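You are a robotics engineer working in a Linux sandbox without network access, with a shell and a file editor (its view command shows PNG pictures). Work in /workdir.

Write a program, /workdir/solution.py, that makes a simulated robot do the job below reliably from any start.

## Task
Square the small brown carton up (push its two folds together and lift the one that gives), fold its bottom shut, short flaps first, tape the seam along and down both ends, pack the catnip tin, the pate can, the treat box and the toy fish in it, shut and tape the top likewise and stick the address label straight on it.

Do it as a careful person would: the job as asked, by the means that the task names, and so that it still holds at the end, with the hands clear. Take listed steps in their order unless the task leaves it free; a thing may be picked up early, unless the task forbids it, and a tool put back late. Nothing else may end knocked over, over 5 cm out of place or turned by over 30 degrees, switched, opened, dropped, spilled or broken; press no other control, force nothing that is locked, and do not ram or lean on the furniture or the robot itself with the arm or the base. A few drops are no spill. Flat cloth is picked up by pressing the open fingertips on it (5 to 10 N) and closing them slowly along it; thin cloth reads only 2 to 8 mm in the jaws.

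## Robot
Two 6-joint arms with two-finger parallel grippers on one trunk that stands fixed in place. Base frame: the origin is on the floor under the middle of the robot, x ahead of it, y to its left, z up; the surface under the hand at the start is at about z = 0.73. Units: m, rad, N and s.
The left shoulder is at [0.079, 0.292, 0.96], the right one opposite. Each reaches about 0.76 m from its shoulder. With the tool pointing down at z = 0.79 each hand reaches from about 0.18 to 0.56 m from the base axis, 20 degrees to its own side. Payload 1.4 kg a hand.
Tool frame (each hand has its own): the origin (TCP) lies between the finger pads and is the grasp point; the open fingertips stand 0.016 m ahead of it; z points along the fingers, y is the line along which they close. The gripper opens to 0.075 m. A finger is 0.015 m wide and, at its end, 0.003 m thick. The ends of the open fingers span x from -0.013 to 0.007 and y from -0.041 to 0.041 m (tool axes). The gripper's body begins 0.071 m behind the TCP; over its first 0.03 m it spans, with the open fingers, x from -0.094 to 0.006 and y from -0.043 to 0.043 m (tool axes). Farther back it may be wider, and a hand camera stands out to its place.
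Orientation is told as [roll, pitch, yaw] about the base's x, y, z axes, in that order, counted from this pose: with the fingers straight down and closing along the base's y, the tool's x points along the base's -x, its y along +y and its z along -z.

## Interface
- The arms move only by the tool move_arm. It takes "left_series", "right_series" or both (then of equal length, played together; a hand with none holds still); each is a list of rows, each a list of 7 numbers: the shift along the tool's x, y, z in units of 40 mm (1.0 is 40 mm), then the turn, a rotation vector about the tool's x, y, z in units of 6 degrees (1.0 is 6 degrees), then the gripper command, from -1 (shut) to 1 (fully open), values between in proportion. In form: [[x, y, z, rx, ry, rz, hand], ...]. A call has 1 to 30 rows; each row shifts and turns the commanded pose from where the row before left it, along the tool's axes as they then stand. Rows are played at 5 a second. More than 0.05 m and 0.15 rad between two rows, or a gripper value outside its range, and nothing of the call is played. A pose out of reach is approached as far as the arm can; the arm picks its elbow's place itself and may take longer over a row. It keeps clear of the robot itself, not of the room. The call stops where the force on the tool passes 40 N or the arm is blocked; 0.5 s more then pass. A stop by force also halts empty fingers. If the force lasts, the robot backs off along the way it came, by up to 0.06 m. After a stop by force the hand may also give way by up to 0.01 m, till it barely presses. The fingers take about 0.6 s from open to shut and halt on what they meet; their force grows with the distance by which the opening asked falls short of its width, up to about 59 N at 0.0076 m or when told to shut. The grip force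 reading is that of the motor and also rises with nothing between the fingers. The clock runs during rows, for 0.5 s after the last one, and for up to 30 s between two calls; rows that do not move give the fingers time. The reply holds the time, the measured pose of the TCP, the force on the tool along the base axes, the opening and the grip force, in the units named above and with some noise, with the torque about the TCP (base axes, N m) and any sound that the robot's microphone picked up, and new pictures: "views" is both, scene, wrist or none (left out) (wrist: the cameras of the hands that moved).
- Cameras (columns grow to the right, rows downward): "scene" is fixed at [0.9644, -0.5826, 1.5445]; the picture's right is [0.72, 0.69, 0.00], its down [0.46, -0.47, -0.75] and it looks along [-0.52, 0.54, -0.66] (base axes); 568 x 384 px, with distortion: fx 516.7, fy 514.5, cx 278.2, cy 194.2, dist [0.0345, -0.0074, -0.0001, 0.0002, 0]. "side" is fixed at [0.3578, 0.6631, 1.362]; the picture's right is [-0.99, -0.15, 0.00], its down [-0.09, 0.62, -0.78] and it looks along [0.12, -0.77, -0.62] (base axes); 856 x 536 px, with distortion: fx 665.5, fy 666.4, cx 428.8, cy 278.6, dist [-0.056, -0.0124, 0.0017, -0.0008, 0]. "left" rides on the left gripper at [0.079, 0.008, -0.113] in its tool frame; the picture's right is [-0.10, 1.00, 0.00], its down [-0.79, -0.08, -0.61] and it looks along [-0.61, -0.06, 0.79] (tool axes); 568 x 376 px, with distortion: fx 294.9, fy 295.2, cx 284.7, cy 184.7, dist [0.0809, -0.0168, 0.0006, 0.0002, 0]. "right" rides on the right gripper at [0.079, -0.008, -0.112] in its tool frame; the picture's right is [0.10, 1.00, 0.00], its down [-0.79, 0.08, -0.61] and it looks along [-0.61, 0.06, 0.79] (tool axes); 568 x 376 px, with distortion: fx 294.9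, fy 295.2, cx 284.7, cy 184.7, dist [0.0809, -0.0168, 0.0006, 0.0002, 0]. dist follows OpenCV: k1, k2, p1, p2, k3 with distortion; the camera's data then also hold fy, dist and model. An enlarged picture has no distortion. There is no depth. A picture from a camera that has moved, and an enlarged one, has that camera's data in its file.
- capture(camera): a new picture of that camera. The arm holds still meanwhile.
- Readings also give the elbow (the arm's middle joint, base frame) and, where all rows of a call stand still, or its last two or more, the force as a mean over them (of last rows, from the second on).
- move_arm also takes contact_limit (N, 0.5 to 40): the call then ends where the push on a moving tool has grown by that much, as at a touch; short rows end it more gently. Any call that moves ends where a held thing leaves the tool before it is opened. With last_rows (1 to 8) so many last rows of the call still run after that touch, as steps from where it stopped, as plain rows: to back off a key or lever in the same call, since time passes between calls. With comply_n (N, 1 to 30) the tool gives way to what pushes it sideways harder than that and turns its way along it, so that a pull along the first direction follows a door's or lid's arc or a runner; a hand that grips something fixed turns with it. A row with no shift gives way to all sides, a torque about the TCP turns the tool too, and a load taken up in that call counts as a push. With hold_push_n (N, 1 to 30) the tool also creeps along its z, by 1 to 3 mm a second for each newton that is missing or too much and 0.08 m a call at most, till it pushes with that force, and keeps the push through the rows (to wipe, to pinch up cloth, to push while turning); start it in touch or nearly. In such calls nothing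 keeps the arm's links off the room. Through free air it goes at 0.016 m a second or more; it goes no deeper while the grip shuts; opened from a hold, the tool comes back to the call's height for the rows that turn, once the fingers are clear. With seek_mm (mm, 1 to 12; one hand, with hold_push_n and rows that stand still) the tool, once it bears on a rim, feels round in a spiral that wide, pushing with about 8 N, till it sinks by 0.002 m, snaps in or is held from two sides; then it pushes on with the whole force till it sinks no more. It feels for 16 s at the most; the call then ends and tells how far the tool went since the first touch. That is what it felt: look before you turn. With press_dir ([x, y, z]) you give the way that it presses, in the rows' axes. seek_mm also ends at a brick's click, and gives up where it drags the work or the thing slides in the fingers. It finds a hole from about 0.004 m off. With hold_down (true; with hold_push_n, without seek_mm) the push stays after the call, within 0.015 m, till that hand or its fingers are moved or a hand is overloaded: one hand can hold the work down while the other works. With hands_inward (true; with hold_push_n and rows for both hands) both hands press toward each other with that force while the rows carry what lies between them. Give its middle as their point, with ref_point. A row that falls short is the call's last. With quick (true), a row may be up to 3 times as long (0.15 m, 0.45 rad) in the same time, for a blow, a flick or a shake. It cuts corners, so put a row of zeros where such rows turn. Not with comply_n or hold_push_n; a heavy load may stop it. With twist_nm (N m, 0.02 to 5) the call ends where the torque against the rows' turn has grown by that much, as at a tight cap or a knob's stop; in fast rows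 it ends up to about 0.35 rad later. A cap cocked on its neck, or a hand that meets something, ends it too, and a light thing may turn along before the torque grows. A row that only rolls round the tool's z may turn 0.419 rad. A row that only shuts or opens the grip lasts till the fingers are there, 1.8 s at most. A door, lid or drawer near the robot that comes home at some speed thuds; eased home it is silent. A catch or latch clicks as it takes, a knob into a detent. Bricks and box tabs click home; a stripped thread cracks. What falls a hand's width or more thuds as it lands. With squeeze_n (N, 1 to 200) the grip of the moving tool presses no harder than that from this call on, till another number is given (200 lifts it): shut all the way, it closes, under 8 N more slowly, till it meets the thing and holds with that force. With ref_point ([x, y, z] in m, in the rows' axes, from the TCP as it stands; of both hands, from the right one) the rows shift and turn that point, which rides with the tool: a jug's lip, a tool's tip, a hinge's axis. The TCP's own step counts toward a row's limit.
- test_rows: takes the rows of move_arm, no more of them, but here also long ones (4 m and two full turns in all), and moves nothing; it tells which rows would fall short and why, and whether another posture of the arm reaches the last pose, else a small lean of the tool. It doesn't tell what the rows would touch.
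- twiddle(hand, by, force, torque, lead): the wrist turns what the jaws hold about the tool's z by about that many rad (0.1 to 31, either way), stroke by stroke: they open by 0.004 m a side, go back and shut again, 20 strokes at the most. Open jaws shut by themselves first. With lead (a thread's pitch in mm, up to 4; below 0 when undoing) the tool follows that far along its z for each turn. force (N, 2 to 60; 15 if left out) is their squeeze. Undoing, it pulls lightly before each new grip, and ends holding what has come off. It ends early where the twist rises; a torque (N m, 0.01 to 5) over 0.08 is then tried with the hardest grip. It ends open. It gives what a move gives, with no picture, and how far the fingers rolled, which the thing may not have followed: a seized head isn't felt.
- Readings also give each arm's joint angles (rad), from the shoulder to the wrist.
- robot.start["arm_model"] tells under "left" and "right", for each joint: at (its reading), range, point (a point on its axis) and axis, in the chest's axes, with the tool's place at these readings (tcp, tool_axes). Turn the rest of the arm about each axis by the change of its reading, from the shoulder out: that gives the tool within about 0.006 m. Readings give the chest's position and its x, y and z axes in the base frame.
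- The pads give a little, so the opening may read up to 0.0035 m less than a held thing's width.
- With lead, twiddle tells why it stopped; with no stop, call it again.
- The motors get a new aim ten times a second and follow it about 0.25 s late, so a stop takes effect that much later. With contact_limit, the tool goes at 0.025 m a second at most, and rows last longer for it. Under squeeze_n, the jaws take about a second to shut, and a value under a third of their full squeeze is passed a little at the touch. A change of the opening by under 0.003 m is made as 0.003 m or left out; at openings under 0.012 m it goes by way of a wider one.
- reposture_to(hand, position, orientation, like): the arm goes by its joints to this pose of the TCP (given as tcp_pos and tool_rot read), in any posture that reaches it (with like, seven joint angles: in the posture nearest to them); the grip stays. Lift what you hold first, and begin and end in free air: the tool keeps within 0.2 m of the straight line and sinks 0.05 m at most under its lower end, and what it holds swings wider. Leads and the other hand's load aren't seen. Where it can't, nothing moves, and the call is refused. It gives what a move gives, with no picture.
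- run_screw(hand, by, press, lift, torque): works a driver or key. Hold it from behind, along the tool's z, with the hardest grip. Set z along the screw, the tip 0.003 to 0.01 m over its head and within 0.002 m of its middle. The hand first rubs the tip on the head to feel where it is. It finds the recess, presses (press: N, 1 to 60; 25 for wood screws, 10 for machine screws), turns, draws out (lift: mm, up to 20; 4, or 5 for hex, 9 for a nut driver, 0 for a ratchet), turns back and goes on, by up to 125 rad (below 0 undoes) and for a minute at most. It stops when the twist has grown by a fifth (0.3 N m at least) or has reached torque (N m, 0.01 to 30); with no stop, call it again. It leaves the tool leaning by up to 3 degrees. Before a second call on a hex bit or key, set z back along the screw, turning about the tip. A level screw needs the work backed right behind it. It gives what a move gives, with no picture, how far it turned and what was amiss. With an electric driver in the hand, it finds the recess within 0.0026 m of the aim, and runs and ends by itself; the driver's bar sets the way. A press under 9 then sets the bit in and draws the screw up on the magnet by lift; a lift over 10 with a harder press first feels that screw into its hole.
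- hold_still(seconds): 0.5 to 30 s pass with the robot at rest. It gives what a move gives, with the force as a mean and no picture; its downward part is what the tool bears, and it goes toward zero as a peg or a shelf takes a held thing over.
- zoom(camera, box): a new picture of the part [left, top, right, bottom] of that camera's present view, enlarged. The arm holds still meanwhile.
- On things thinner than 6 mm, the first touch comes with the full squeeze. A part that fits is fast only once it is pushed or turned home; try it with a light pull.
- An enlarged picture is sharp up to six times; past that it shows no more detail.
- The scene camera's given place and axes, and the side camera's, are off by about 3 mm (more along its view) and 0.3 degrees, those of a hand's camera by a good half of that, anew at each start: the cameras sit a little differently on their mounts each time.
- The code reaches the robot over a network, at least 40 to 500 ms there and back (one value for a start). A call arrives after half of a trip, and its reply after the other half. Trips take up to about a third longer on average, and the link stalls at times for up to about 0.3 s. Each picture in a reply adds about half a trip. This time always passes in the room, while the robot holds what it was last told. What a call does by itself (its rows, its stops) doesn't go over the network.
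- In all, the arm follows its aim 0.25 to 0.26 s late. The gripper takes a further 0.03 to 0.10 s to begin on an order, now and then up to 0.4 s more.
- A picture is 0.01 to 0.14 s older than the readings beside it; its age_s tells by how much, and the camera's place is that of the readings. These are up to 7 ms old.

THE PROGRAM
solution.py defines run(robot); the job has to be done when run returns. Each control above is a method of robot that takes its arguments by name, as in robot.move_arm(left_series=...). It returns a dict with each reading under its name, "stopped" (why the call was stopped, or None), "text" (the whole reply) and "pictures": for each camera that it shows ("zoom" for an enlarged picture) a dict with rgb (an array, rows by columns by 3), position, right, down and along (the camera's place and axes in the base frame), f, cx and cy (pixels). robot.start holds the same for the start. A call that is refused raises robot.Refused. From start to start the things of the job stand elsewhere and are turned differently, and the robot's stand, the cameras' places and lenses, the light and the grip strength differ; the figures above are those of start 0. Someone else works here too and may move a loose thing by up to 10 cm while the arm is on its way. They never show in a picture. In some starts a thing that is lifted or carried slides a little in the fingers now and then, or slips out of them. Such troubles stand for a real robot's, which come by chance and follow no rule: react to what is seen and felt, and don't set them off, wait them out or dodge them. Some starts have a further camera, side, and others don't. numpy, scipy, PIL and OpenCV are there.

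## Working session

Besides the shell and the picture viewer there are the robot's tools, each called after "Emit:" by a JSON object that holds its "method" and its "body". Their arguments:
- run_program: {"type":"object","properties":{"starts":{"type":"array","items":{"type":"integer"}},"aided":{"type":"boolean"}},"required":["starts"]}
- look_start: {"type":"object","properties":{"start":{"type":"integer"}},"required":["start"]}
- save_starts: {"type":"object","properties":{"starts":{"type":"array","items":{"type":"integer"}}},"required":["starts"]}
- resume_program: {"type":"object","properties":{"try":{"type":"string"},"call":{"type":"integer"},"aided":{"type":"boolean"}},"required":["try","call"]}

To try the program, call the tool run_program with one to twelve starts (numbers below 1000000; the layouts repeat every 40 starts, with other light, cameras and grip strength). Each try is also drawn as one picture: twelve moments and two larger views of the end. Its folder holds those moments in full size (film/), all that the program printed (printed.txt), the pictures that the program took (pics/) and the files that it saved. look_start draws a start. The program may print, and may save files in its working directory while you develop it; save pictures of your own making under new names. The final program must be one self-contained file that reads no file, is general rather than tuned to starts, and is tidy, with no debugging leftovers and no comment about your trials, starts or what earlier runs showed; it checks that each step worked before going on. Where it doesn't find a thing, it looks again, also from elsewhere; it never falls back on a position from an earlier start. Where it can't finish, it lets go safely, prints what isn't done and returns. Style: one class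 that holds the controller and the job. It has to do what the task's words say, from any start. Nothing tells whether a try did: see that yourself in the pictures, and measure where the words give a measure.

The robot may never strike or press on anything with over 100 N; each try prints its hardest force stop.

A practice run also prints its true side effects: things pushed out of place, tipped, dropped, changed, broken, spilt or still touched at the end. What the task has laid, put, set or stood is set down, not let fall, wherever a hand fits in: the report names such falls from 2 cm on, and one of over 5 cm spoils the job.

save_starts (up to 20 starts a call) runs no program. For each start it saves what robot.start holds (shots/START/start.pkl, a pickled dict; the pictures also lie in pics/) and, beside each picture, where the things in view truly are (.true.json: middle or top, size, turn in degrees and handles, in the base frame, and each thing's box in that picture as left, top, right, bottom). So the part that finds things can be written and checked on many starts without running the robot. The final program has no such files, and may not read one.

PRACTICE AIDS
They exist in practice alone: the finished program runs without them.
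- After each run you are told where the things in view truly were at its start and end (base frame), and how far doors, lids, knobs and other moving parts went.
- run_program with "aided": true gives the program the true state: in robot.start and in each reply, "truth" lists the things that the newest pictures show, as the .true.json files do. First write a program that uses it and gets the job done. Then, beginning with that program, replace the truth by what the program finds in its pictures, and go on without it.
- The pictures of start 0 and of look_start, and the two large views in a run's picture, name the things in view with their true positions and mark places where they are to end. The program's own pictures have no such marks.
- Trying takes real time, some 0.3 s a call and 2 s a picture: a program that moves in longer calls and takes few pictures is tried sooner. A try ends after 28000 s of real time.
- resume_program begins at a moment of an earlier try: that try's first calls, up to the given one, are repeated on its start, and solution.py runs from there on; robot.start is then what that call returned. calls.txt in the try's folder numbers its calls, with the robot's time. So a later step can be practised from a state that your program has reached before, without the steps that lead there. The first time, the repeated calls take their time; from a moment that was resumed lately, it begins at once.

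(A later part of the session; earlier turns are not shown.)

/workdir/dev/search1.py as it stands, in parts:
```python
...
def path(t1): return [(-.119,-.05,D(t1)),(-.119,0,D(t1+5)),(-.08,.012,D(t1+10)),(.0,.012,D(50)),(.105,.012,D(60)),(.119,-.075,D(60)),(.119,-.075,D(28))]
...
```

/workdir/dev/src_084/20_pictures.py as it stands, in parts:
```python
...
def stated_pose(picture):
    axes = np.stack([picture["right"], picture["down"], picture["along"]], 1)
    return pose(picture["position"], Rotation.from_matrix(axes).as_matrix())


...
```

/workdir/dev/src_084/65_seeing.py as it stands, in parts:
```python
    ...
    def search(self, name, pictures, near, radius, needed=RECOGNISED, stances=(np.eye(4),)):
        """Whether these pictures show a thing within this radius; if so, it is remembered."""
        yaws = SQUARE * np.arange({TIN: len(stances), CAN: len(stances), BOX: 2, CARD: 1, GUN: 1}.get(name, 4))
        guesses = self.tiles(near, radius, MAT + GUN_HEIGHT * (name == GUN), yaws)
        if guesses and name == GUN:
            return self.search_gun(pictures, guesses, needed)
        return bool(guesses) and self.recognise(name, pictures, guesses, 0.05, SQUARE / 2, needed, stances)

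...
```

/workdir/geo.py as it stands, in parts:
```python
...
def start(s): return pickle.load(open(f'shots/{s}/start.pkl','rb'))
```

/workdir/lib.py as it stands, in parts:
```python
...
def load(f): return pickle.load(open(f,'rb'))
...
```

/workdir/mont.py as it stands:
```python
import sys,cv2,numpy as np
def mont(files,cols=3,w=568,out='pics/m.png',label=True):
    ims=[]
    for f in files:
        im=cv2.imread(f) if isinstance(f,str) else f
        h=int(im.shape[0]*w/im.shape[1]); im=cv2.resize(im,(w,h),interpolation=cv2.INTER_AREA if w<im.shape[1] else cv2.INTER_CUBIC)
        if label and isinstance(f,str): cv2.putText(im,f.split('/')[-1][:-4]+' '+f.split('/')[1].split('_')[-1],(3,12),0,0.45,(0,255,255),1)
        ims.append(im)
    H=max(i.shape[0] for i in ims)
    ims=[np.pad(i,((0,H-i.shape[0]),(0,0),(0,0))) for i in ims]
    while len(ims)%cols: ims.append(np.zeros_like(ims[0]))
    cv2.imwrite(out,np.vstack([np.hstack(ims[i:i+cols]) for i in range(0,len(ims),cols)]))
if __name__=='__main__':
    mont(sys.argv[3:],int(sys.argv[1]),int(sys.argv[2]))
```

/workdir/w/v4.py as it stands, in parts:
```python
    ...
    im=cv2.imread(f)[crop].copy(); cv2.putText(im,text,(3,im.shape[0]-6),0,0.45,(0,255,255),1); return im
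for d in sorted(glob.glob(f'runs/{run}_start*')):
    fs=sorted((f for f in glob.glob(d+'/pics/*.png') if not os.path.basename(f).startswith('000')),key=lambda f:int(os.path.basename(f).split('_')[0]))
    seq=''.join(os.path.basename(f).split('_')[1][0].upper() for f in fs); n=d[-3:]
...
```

View /workdir/pics/m.png

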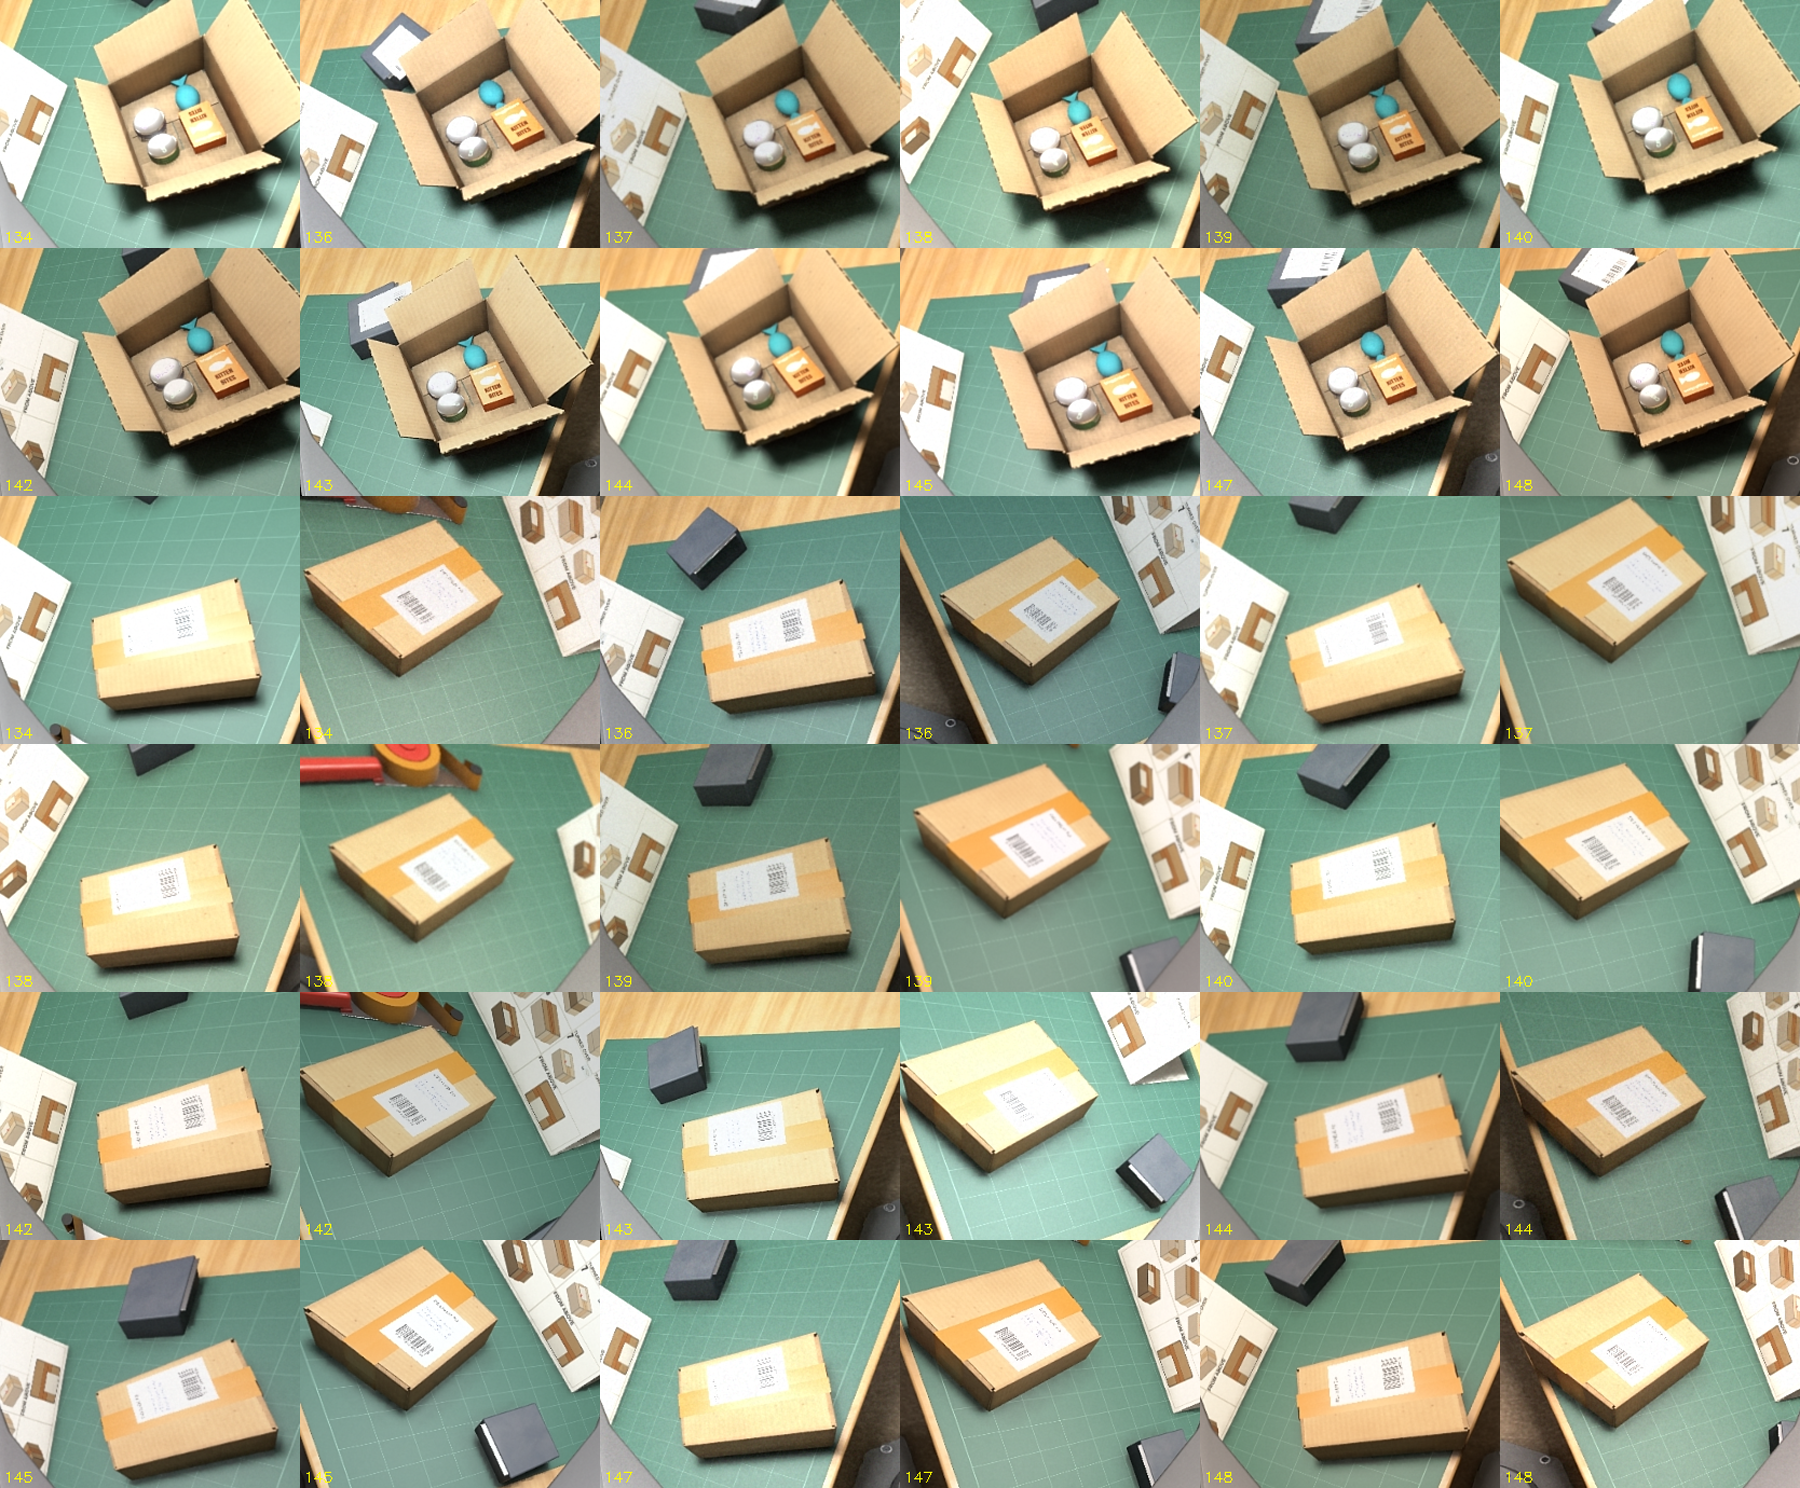

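```bash
cd /workdir; cat > w/v5.py <<'E'
import sys,glob,os,re,cv2,numpy as np
sys.path.insert(0,'.')
from mont import mont
run=sys.argv[1]; A=[]
def tile(f,crop,text,g=1):
    im=cv2.imread(f)[crop]; im=(255*(im/255.)**g).astype(np.uint8); cv2.putText(im,text,(3,im.shape[0]-6),0,0.5,(0,255,255),1); return im
for d in sorted(glob.glob(f'runs/{run}_start*')):
    fs=sorted((f for f in glob.glob(d+'/pics/*.png') if not os.path.basename(f).startswith('000')),key=lambda f:int(os.path.basename(f).split('_')[0]))
    seq=''.join(os.path.basename(f).split('_')[1][0].upper() for f in fs); n=d[-3:]
    i=re.compile('L(LR){7,}R').search(seq,40).start()+1
    A+=[tile(fs[i+3],np.s_[0:200,0:240],n+' bottom',.8),tile(fs[i+5],np.s_[0:250,0:300],'near tail'),tile(fs[i+7],np.s_[0:225,0:270],'far tail',.6)]
mont(A,9,215)
E
python3 w/v5.py 084
```

```text
(no output)
```

View /workdir/pics/m.png

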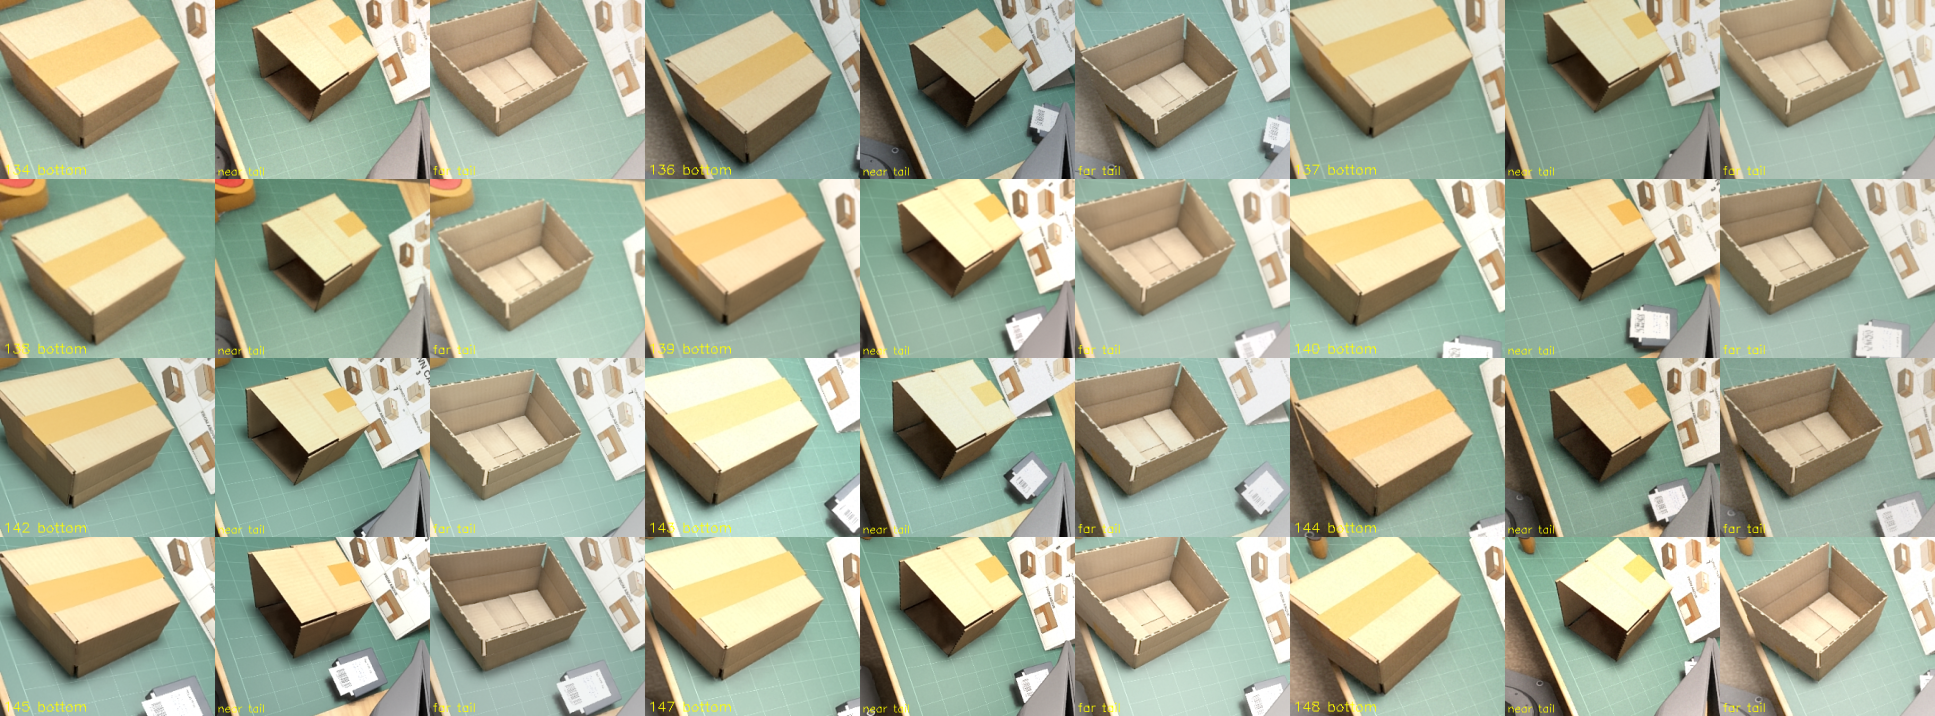

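```bash
cd /workdir; cat > w/v6.py <<'E'
import sys,glob,os,re,json,cv2,numpy as np
sys.path.insert(0,'.')
from mont import mont
run=sys.argv[1]; A=[]; B=[]
def vivid(im,g,text):
    h=cv2.cvtColor((255*(im/255.)**g).astype(np.uint8),cv2.COLOR_BGR2HSV).astype(float); h[...,1]=np.clip(h[...,1]*1.6,0,255)
    im=cv2.resize(cv2.cvtColor(h.astype(np.uint8),cv2.COLOR_HSV2BGR),(280,240),interpolation=cv2.INTER_CUBIC); cv2.putText(im,text,(3,232),0,0.5,(0,255,255),1); return im
for d in sorted(glob.glob(f'runs/{run}_start*')):
    n=d[-3:]; im=cv2.imread(sorted(glob.glob(d+'/film/*.png'))[-1]); c=json.load(open(d+'/pics/000_scene.json')); H,W=cv2.imread(d+'/pics/000_scene.png').shape[:2]
    p=np.array([0.412,0.055,0.785])-c['position']; s=min(im.shape[0]/H,im.shape[1]/W); z=p@c['along']
    u=(c['cx']+c['f']*(p@c['right'])/z-W/2)*s+im.shape[1]/2; v=(c['cy']+c['f']*(p@c['down'])/z-H/2)*s+im.shape[0]/2; r=.175*c['f']/z*s
    A.append(vivid(im[max(0,int(v-r*6/7)):int(v+r*6/7),max(0,int(u-r)):int(u+r)],.75,n+' scene'))
    f=sorted(glob.glob(d+'/pics/*_right.png'),key=lambda f:int(os.path.basename(f).split('_')[0]))[-1]
    B.append(vivid(cv2.imread(f)[45:185,0:163],.55,n+' wrist'))
mont(A+B,6,280)
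E
python3 w/v6.py 084 || cat runs/084_start134/pics/000_scene.json | head -c 600
```

```text
(no output)
```

View /workdir/pics/m.png

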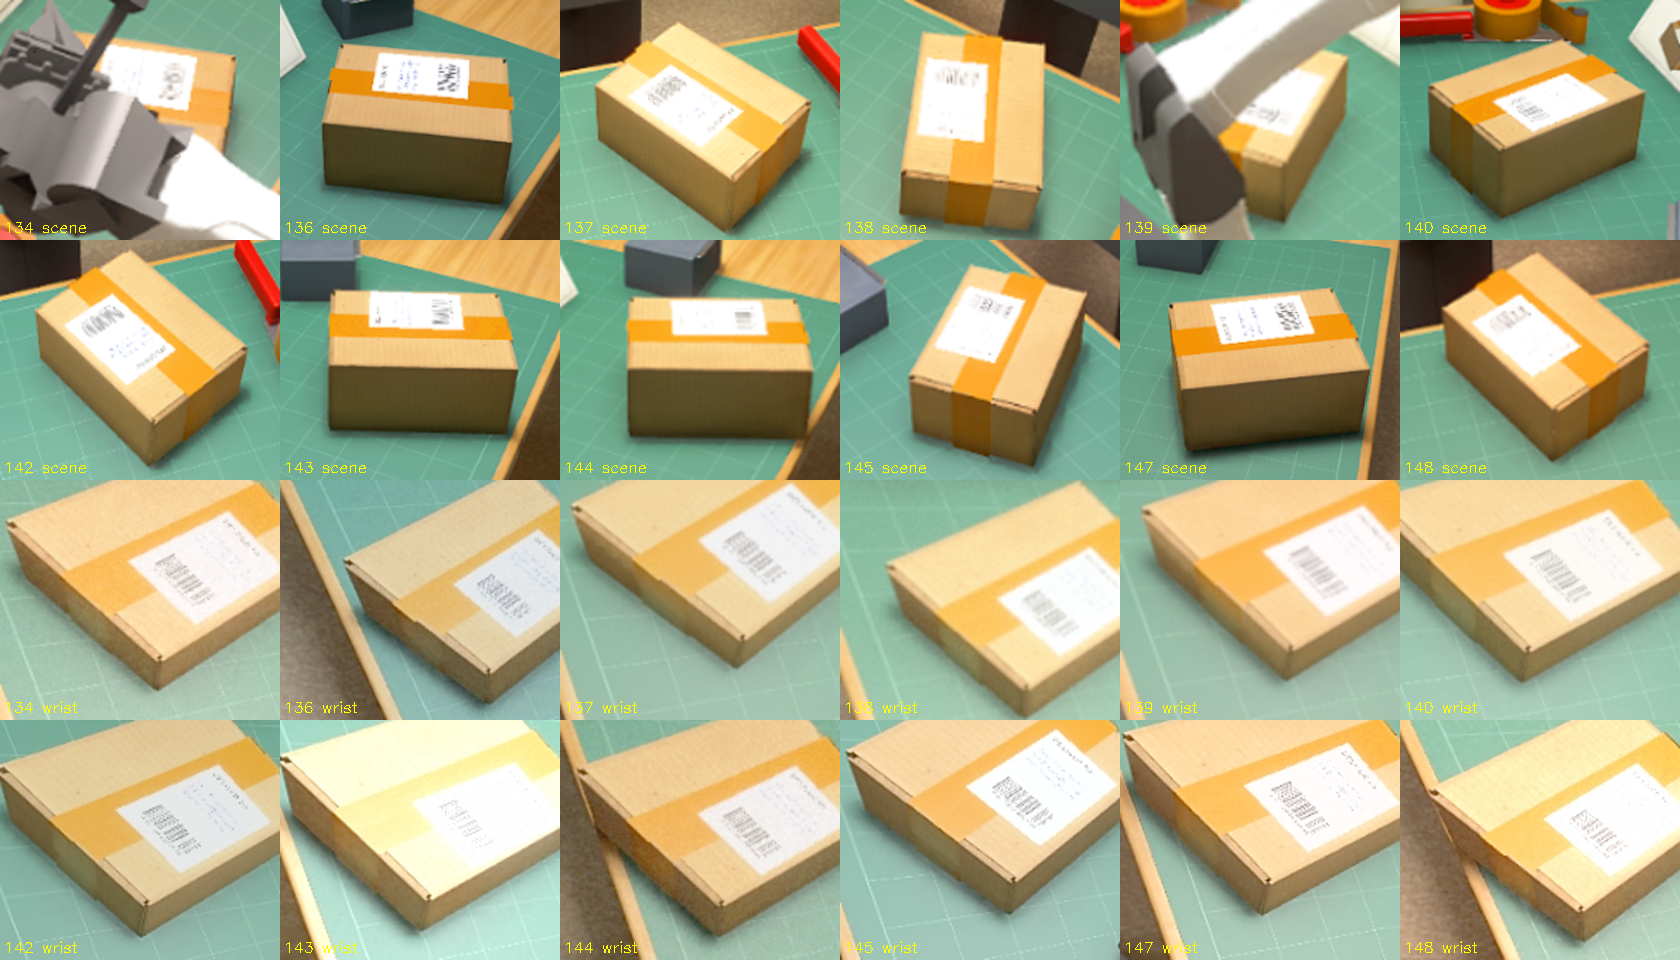

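```bash
cd /workdir; cat > w/v7.py <<'E'
import sys,glob,os,re,cv2,numpy as np
sys.path.insert(0,'.')
from mont import mont
A=[]
for n,where in ((134,'p'),(136,'p'),(138,'p'),(147,'p'),(148,'p'),(139,'c'),(142,'c'),(143,'c'),(144,'c')):
    d=f'runs/084_start{n}'
    fs=sorted((f for f in glob.glob(d+'/pics/*.png') if not os.path.basename(f).startswith('000')),key=lambda f:int(os.path.basename(f).split('_')[0]))
    num=[int(os.path.basename(f).split('_')[0]) for f in fs]
    single=[(k,f) for i,(k,f) in enumerate(zip(num,fs)) if 'right' in os.path.basename(f) and not (num[i-1]==k-1 and 'left' in os.path.basename(fs[i-1]))]
    single=[(k,f) for k,f in single if (k<250)==(where=='c') and k<num[-1]-80][:7]
    for j in range(7):
        im=cv2.resize(cv2.imread(single[j][1]),(250,166),interpolation=cv2.INTER_AREA) if j<len(single) else np.zeros((166,250,3),np.uint8)
        if j<len(single): cv2.putText(im,f'{n} #{single[j][0]}',(3,160),0,0.45,(0,255,255),1)
        A.append(im)
mont(A,7,250)
E
python3 w/v7.py; cmp solution.py runs/084_start134/solution.py && echo "solution.py is the tested file"
```

```text
solution.py is the tested file
```

View /workdir/pics/m.png

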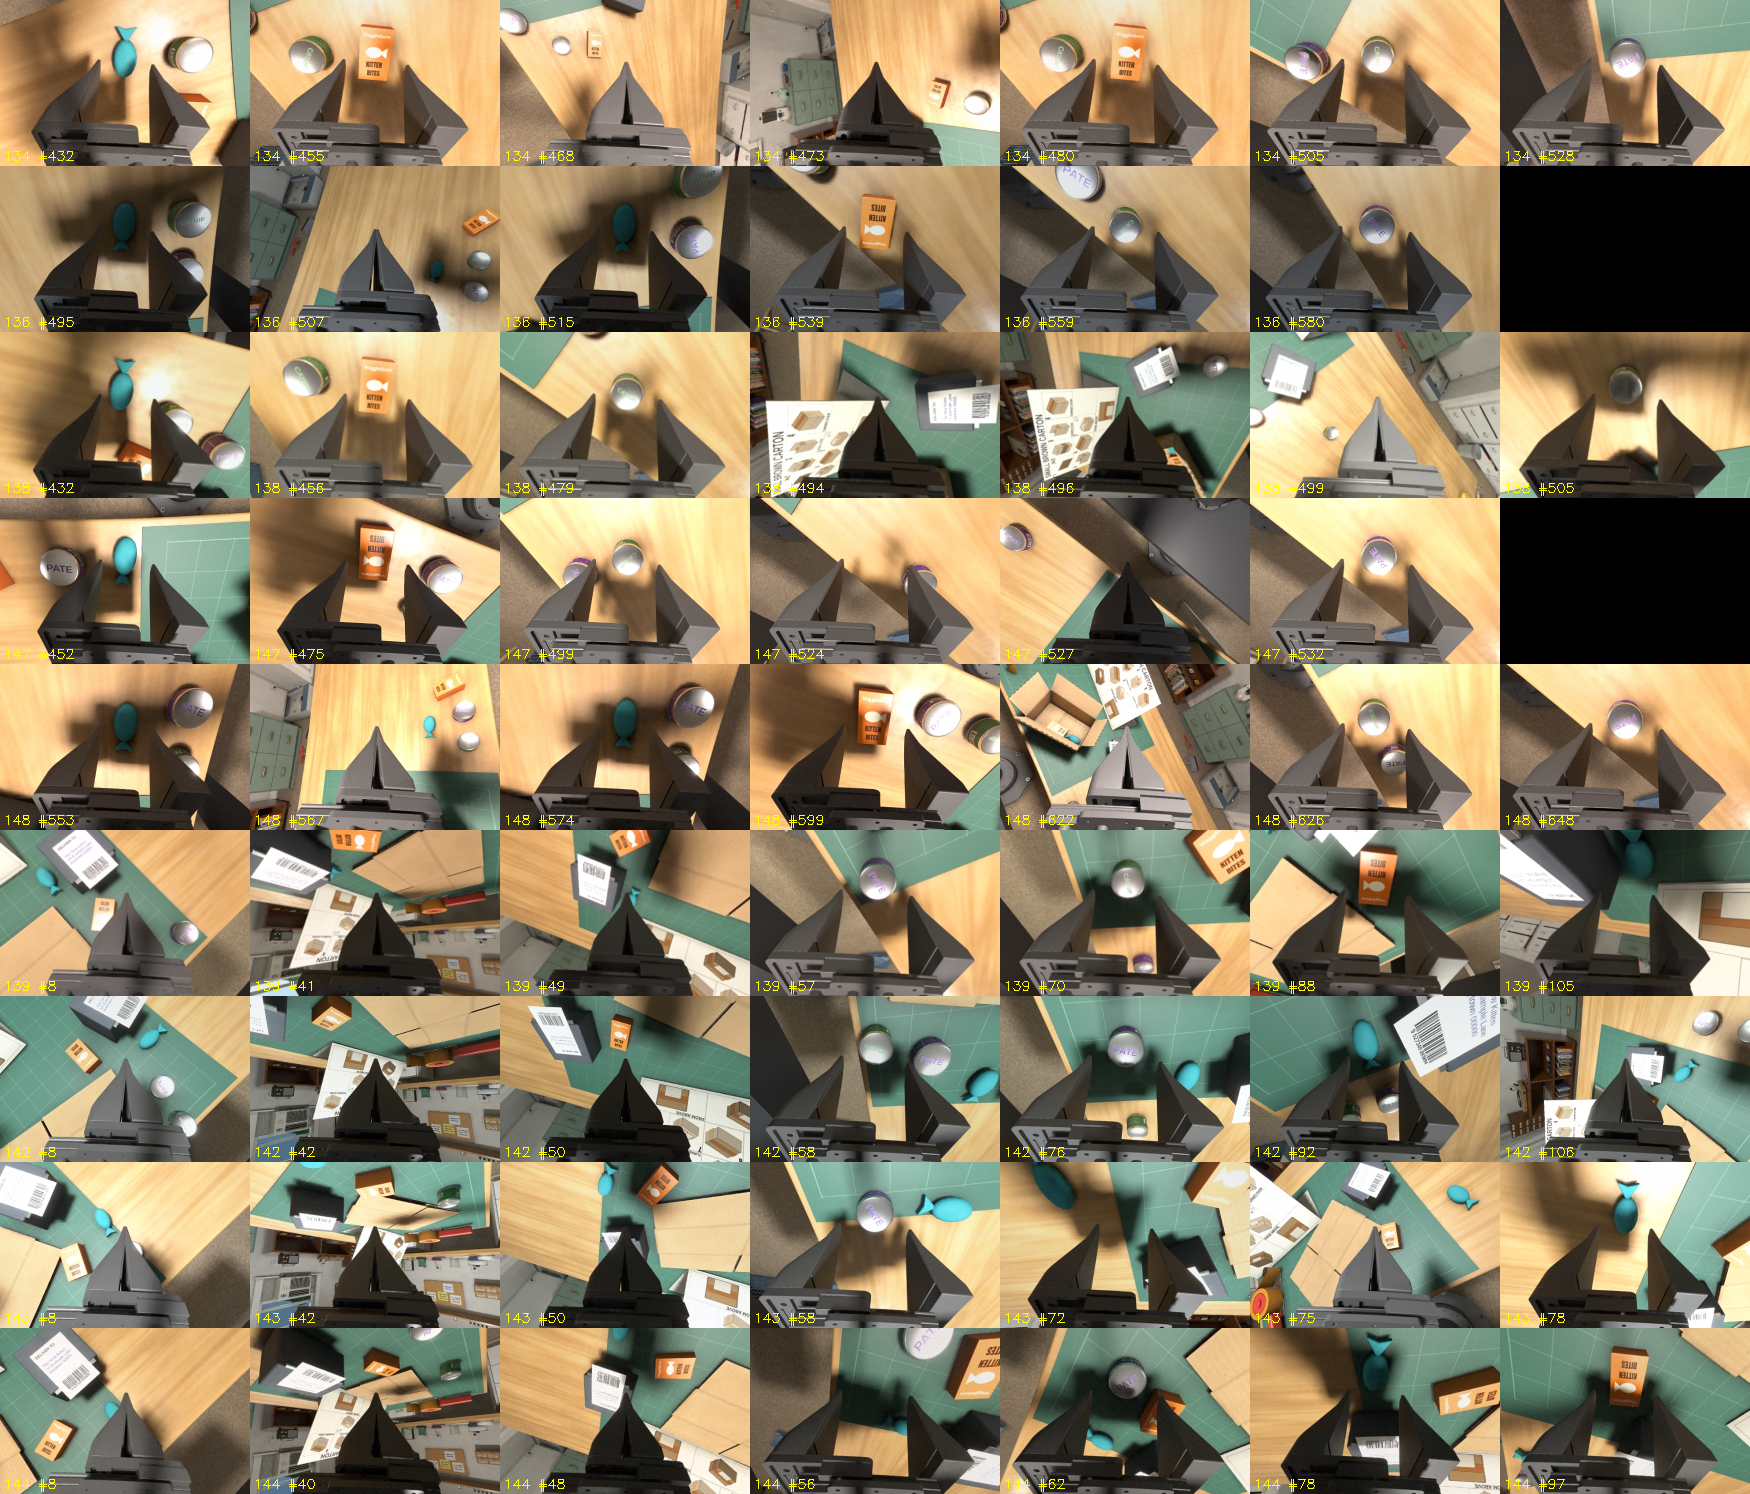

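```bash
cd /workdir && cmp solution.py dev/final_084.py && cmp solution.py runs/084_start134/solution.py && echo same && python3 -m py_compile solution.py && wc -l solution.py && grep -nE "open\(|pickle|truth|np\.load|imread|imwrite|\.save\(" solution.py; ls -d runs/084_* ; ls -d runs/* | tail -3; for d in runs/084_*; do echo "== $d"; tail -n 3 $d/printed.txt; done
```

```text
same
2600 solution.py
runs/084_start134
runs/084_start136
runs/084_start137
runs/084_start138
runs/084_start139
runs/084_start140
runs/084_start142
runs/084_start143
runs/084_start144
runs/084_start145
runs/084_start147
runs/084_start148
runs/084_start145
runs/084_start147
runs/084_start148
== runs/084_start134
The carton is packed, taped and labelled.
== runs/084_start136
The carton is packed, taped and labelled.
== runs/084_start137
The carton is packed, taped and labelled.
== runs/084_start138
The carton is packed, taped and labelled.
== runs/084_start139
The carton is packed, taped and labelled.
== runs/084_start140
The carton is packed, taped and labelled.
== runs/084_start142
The carton is packed, taped and labelled.
== runs/084_start143
The carton is packed, taped and labelled.
== runs/084_start144
The carton is packed, taped and labelled.
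== runs/084_start145
The carton is packed, taped and labelled.
== runs/084_start147
The carton is packed, taped and labelled.
== runs/084_start148
The carton is packed, taped and labelled.
```

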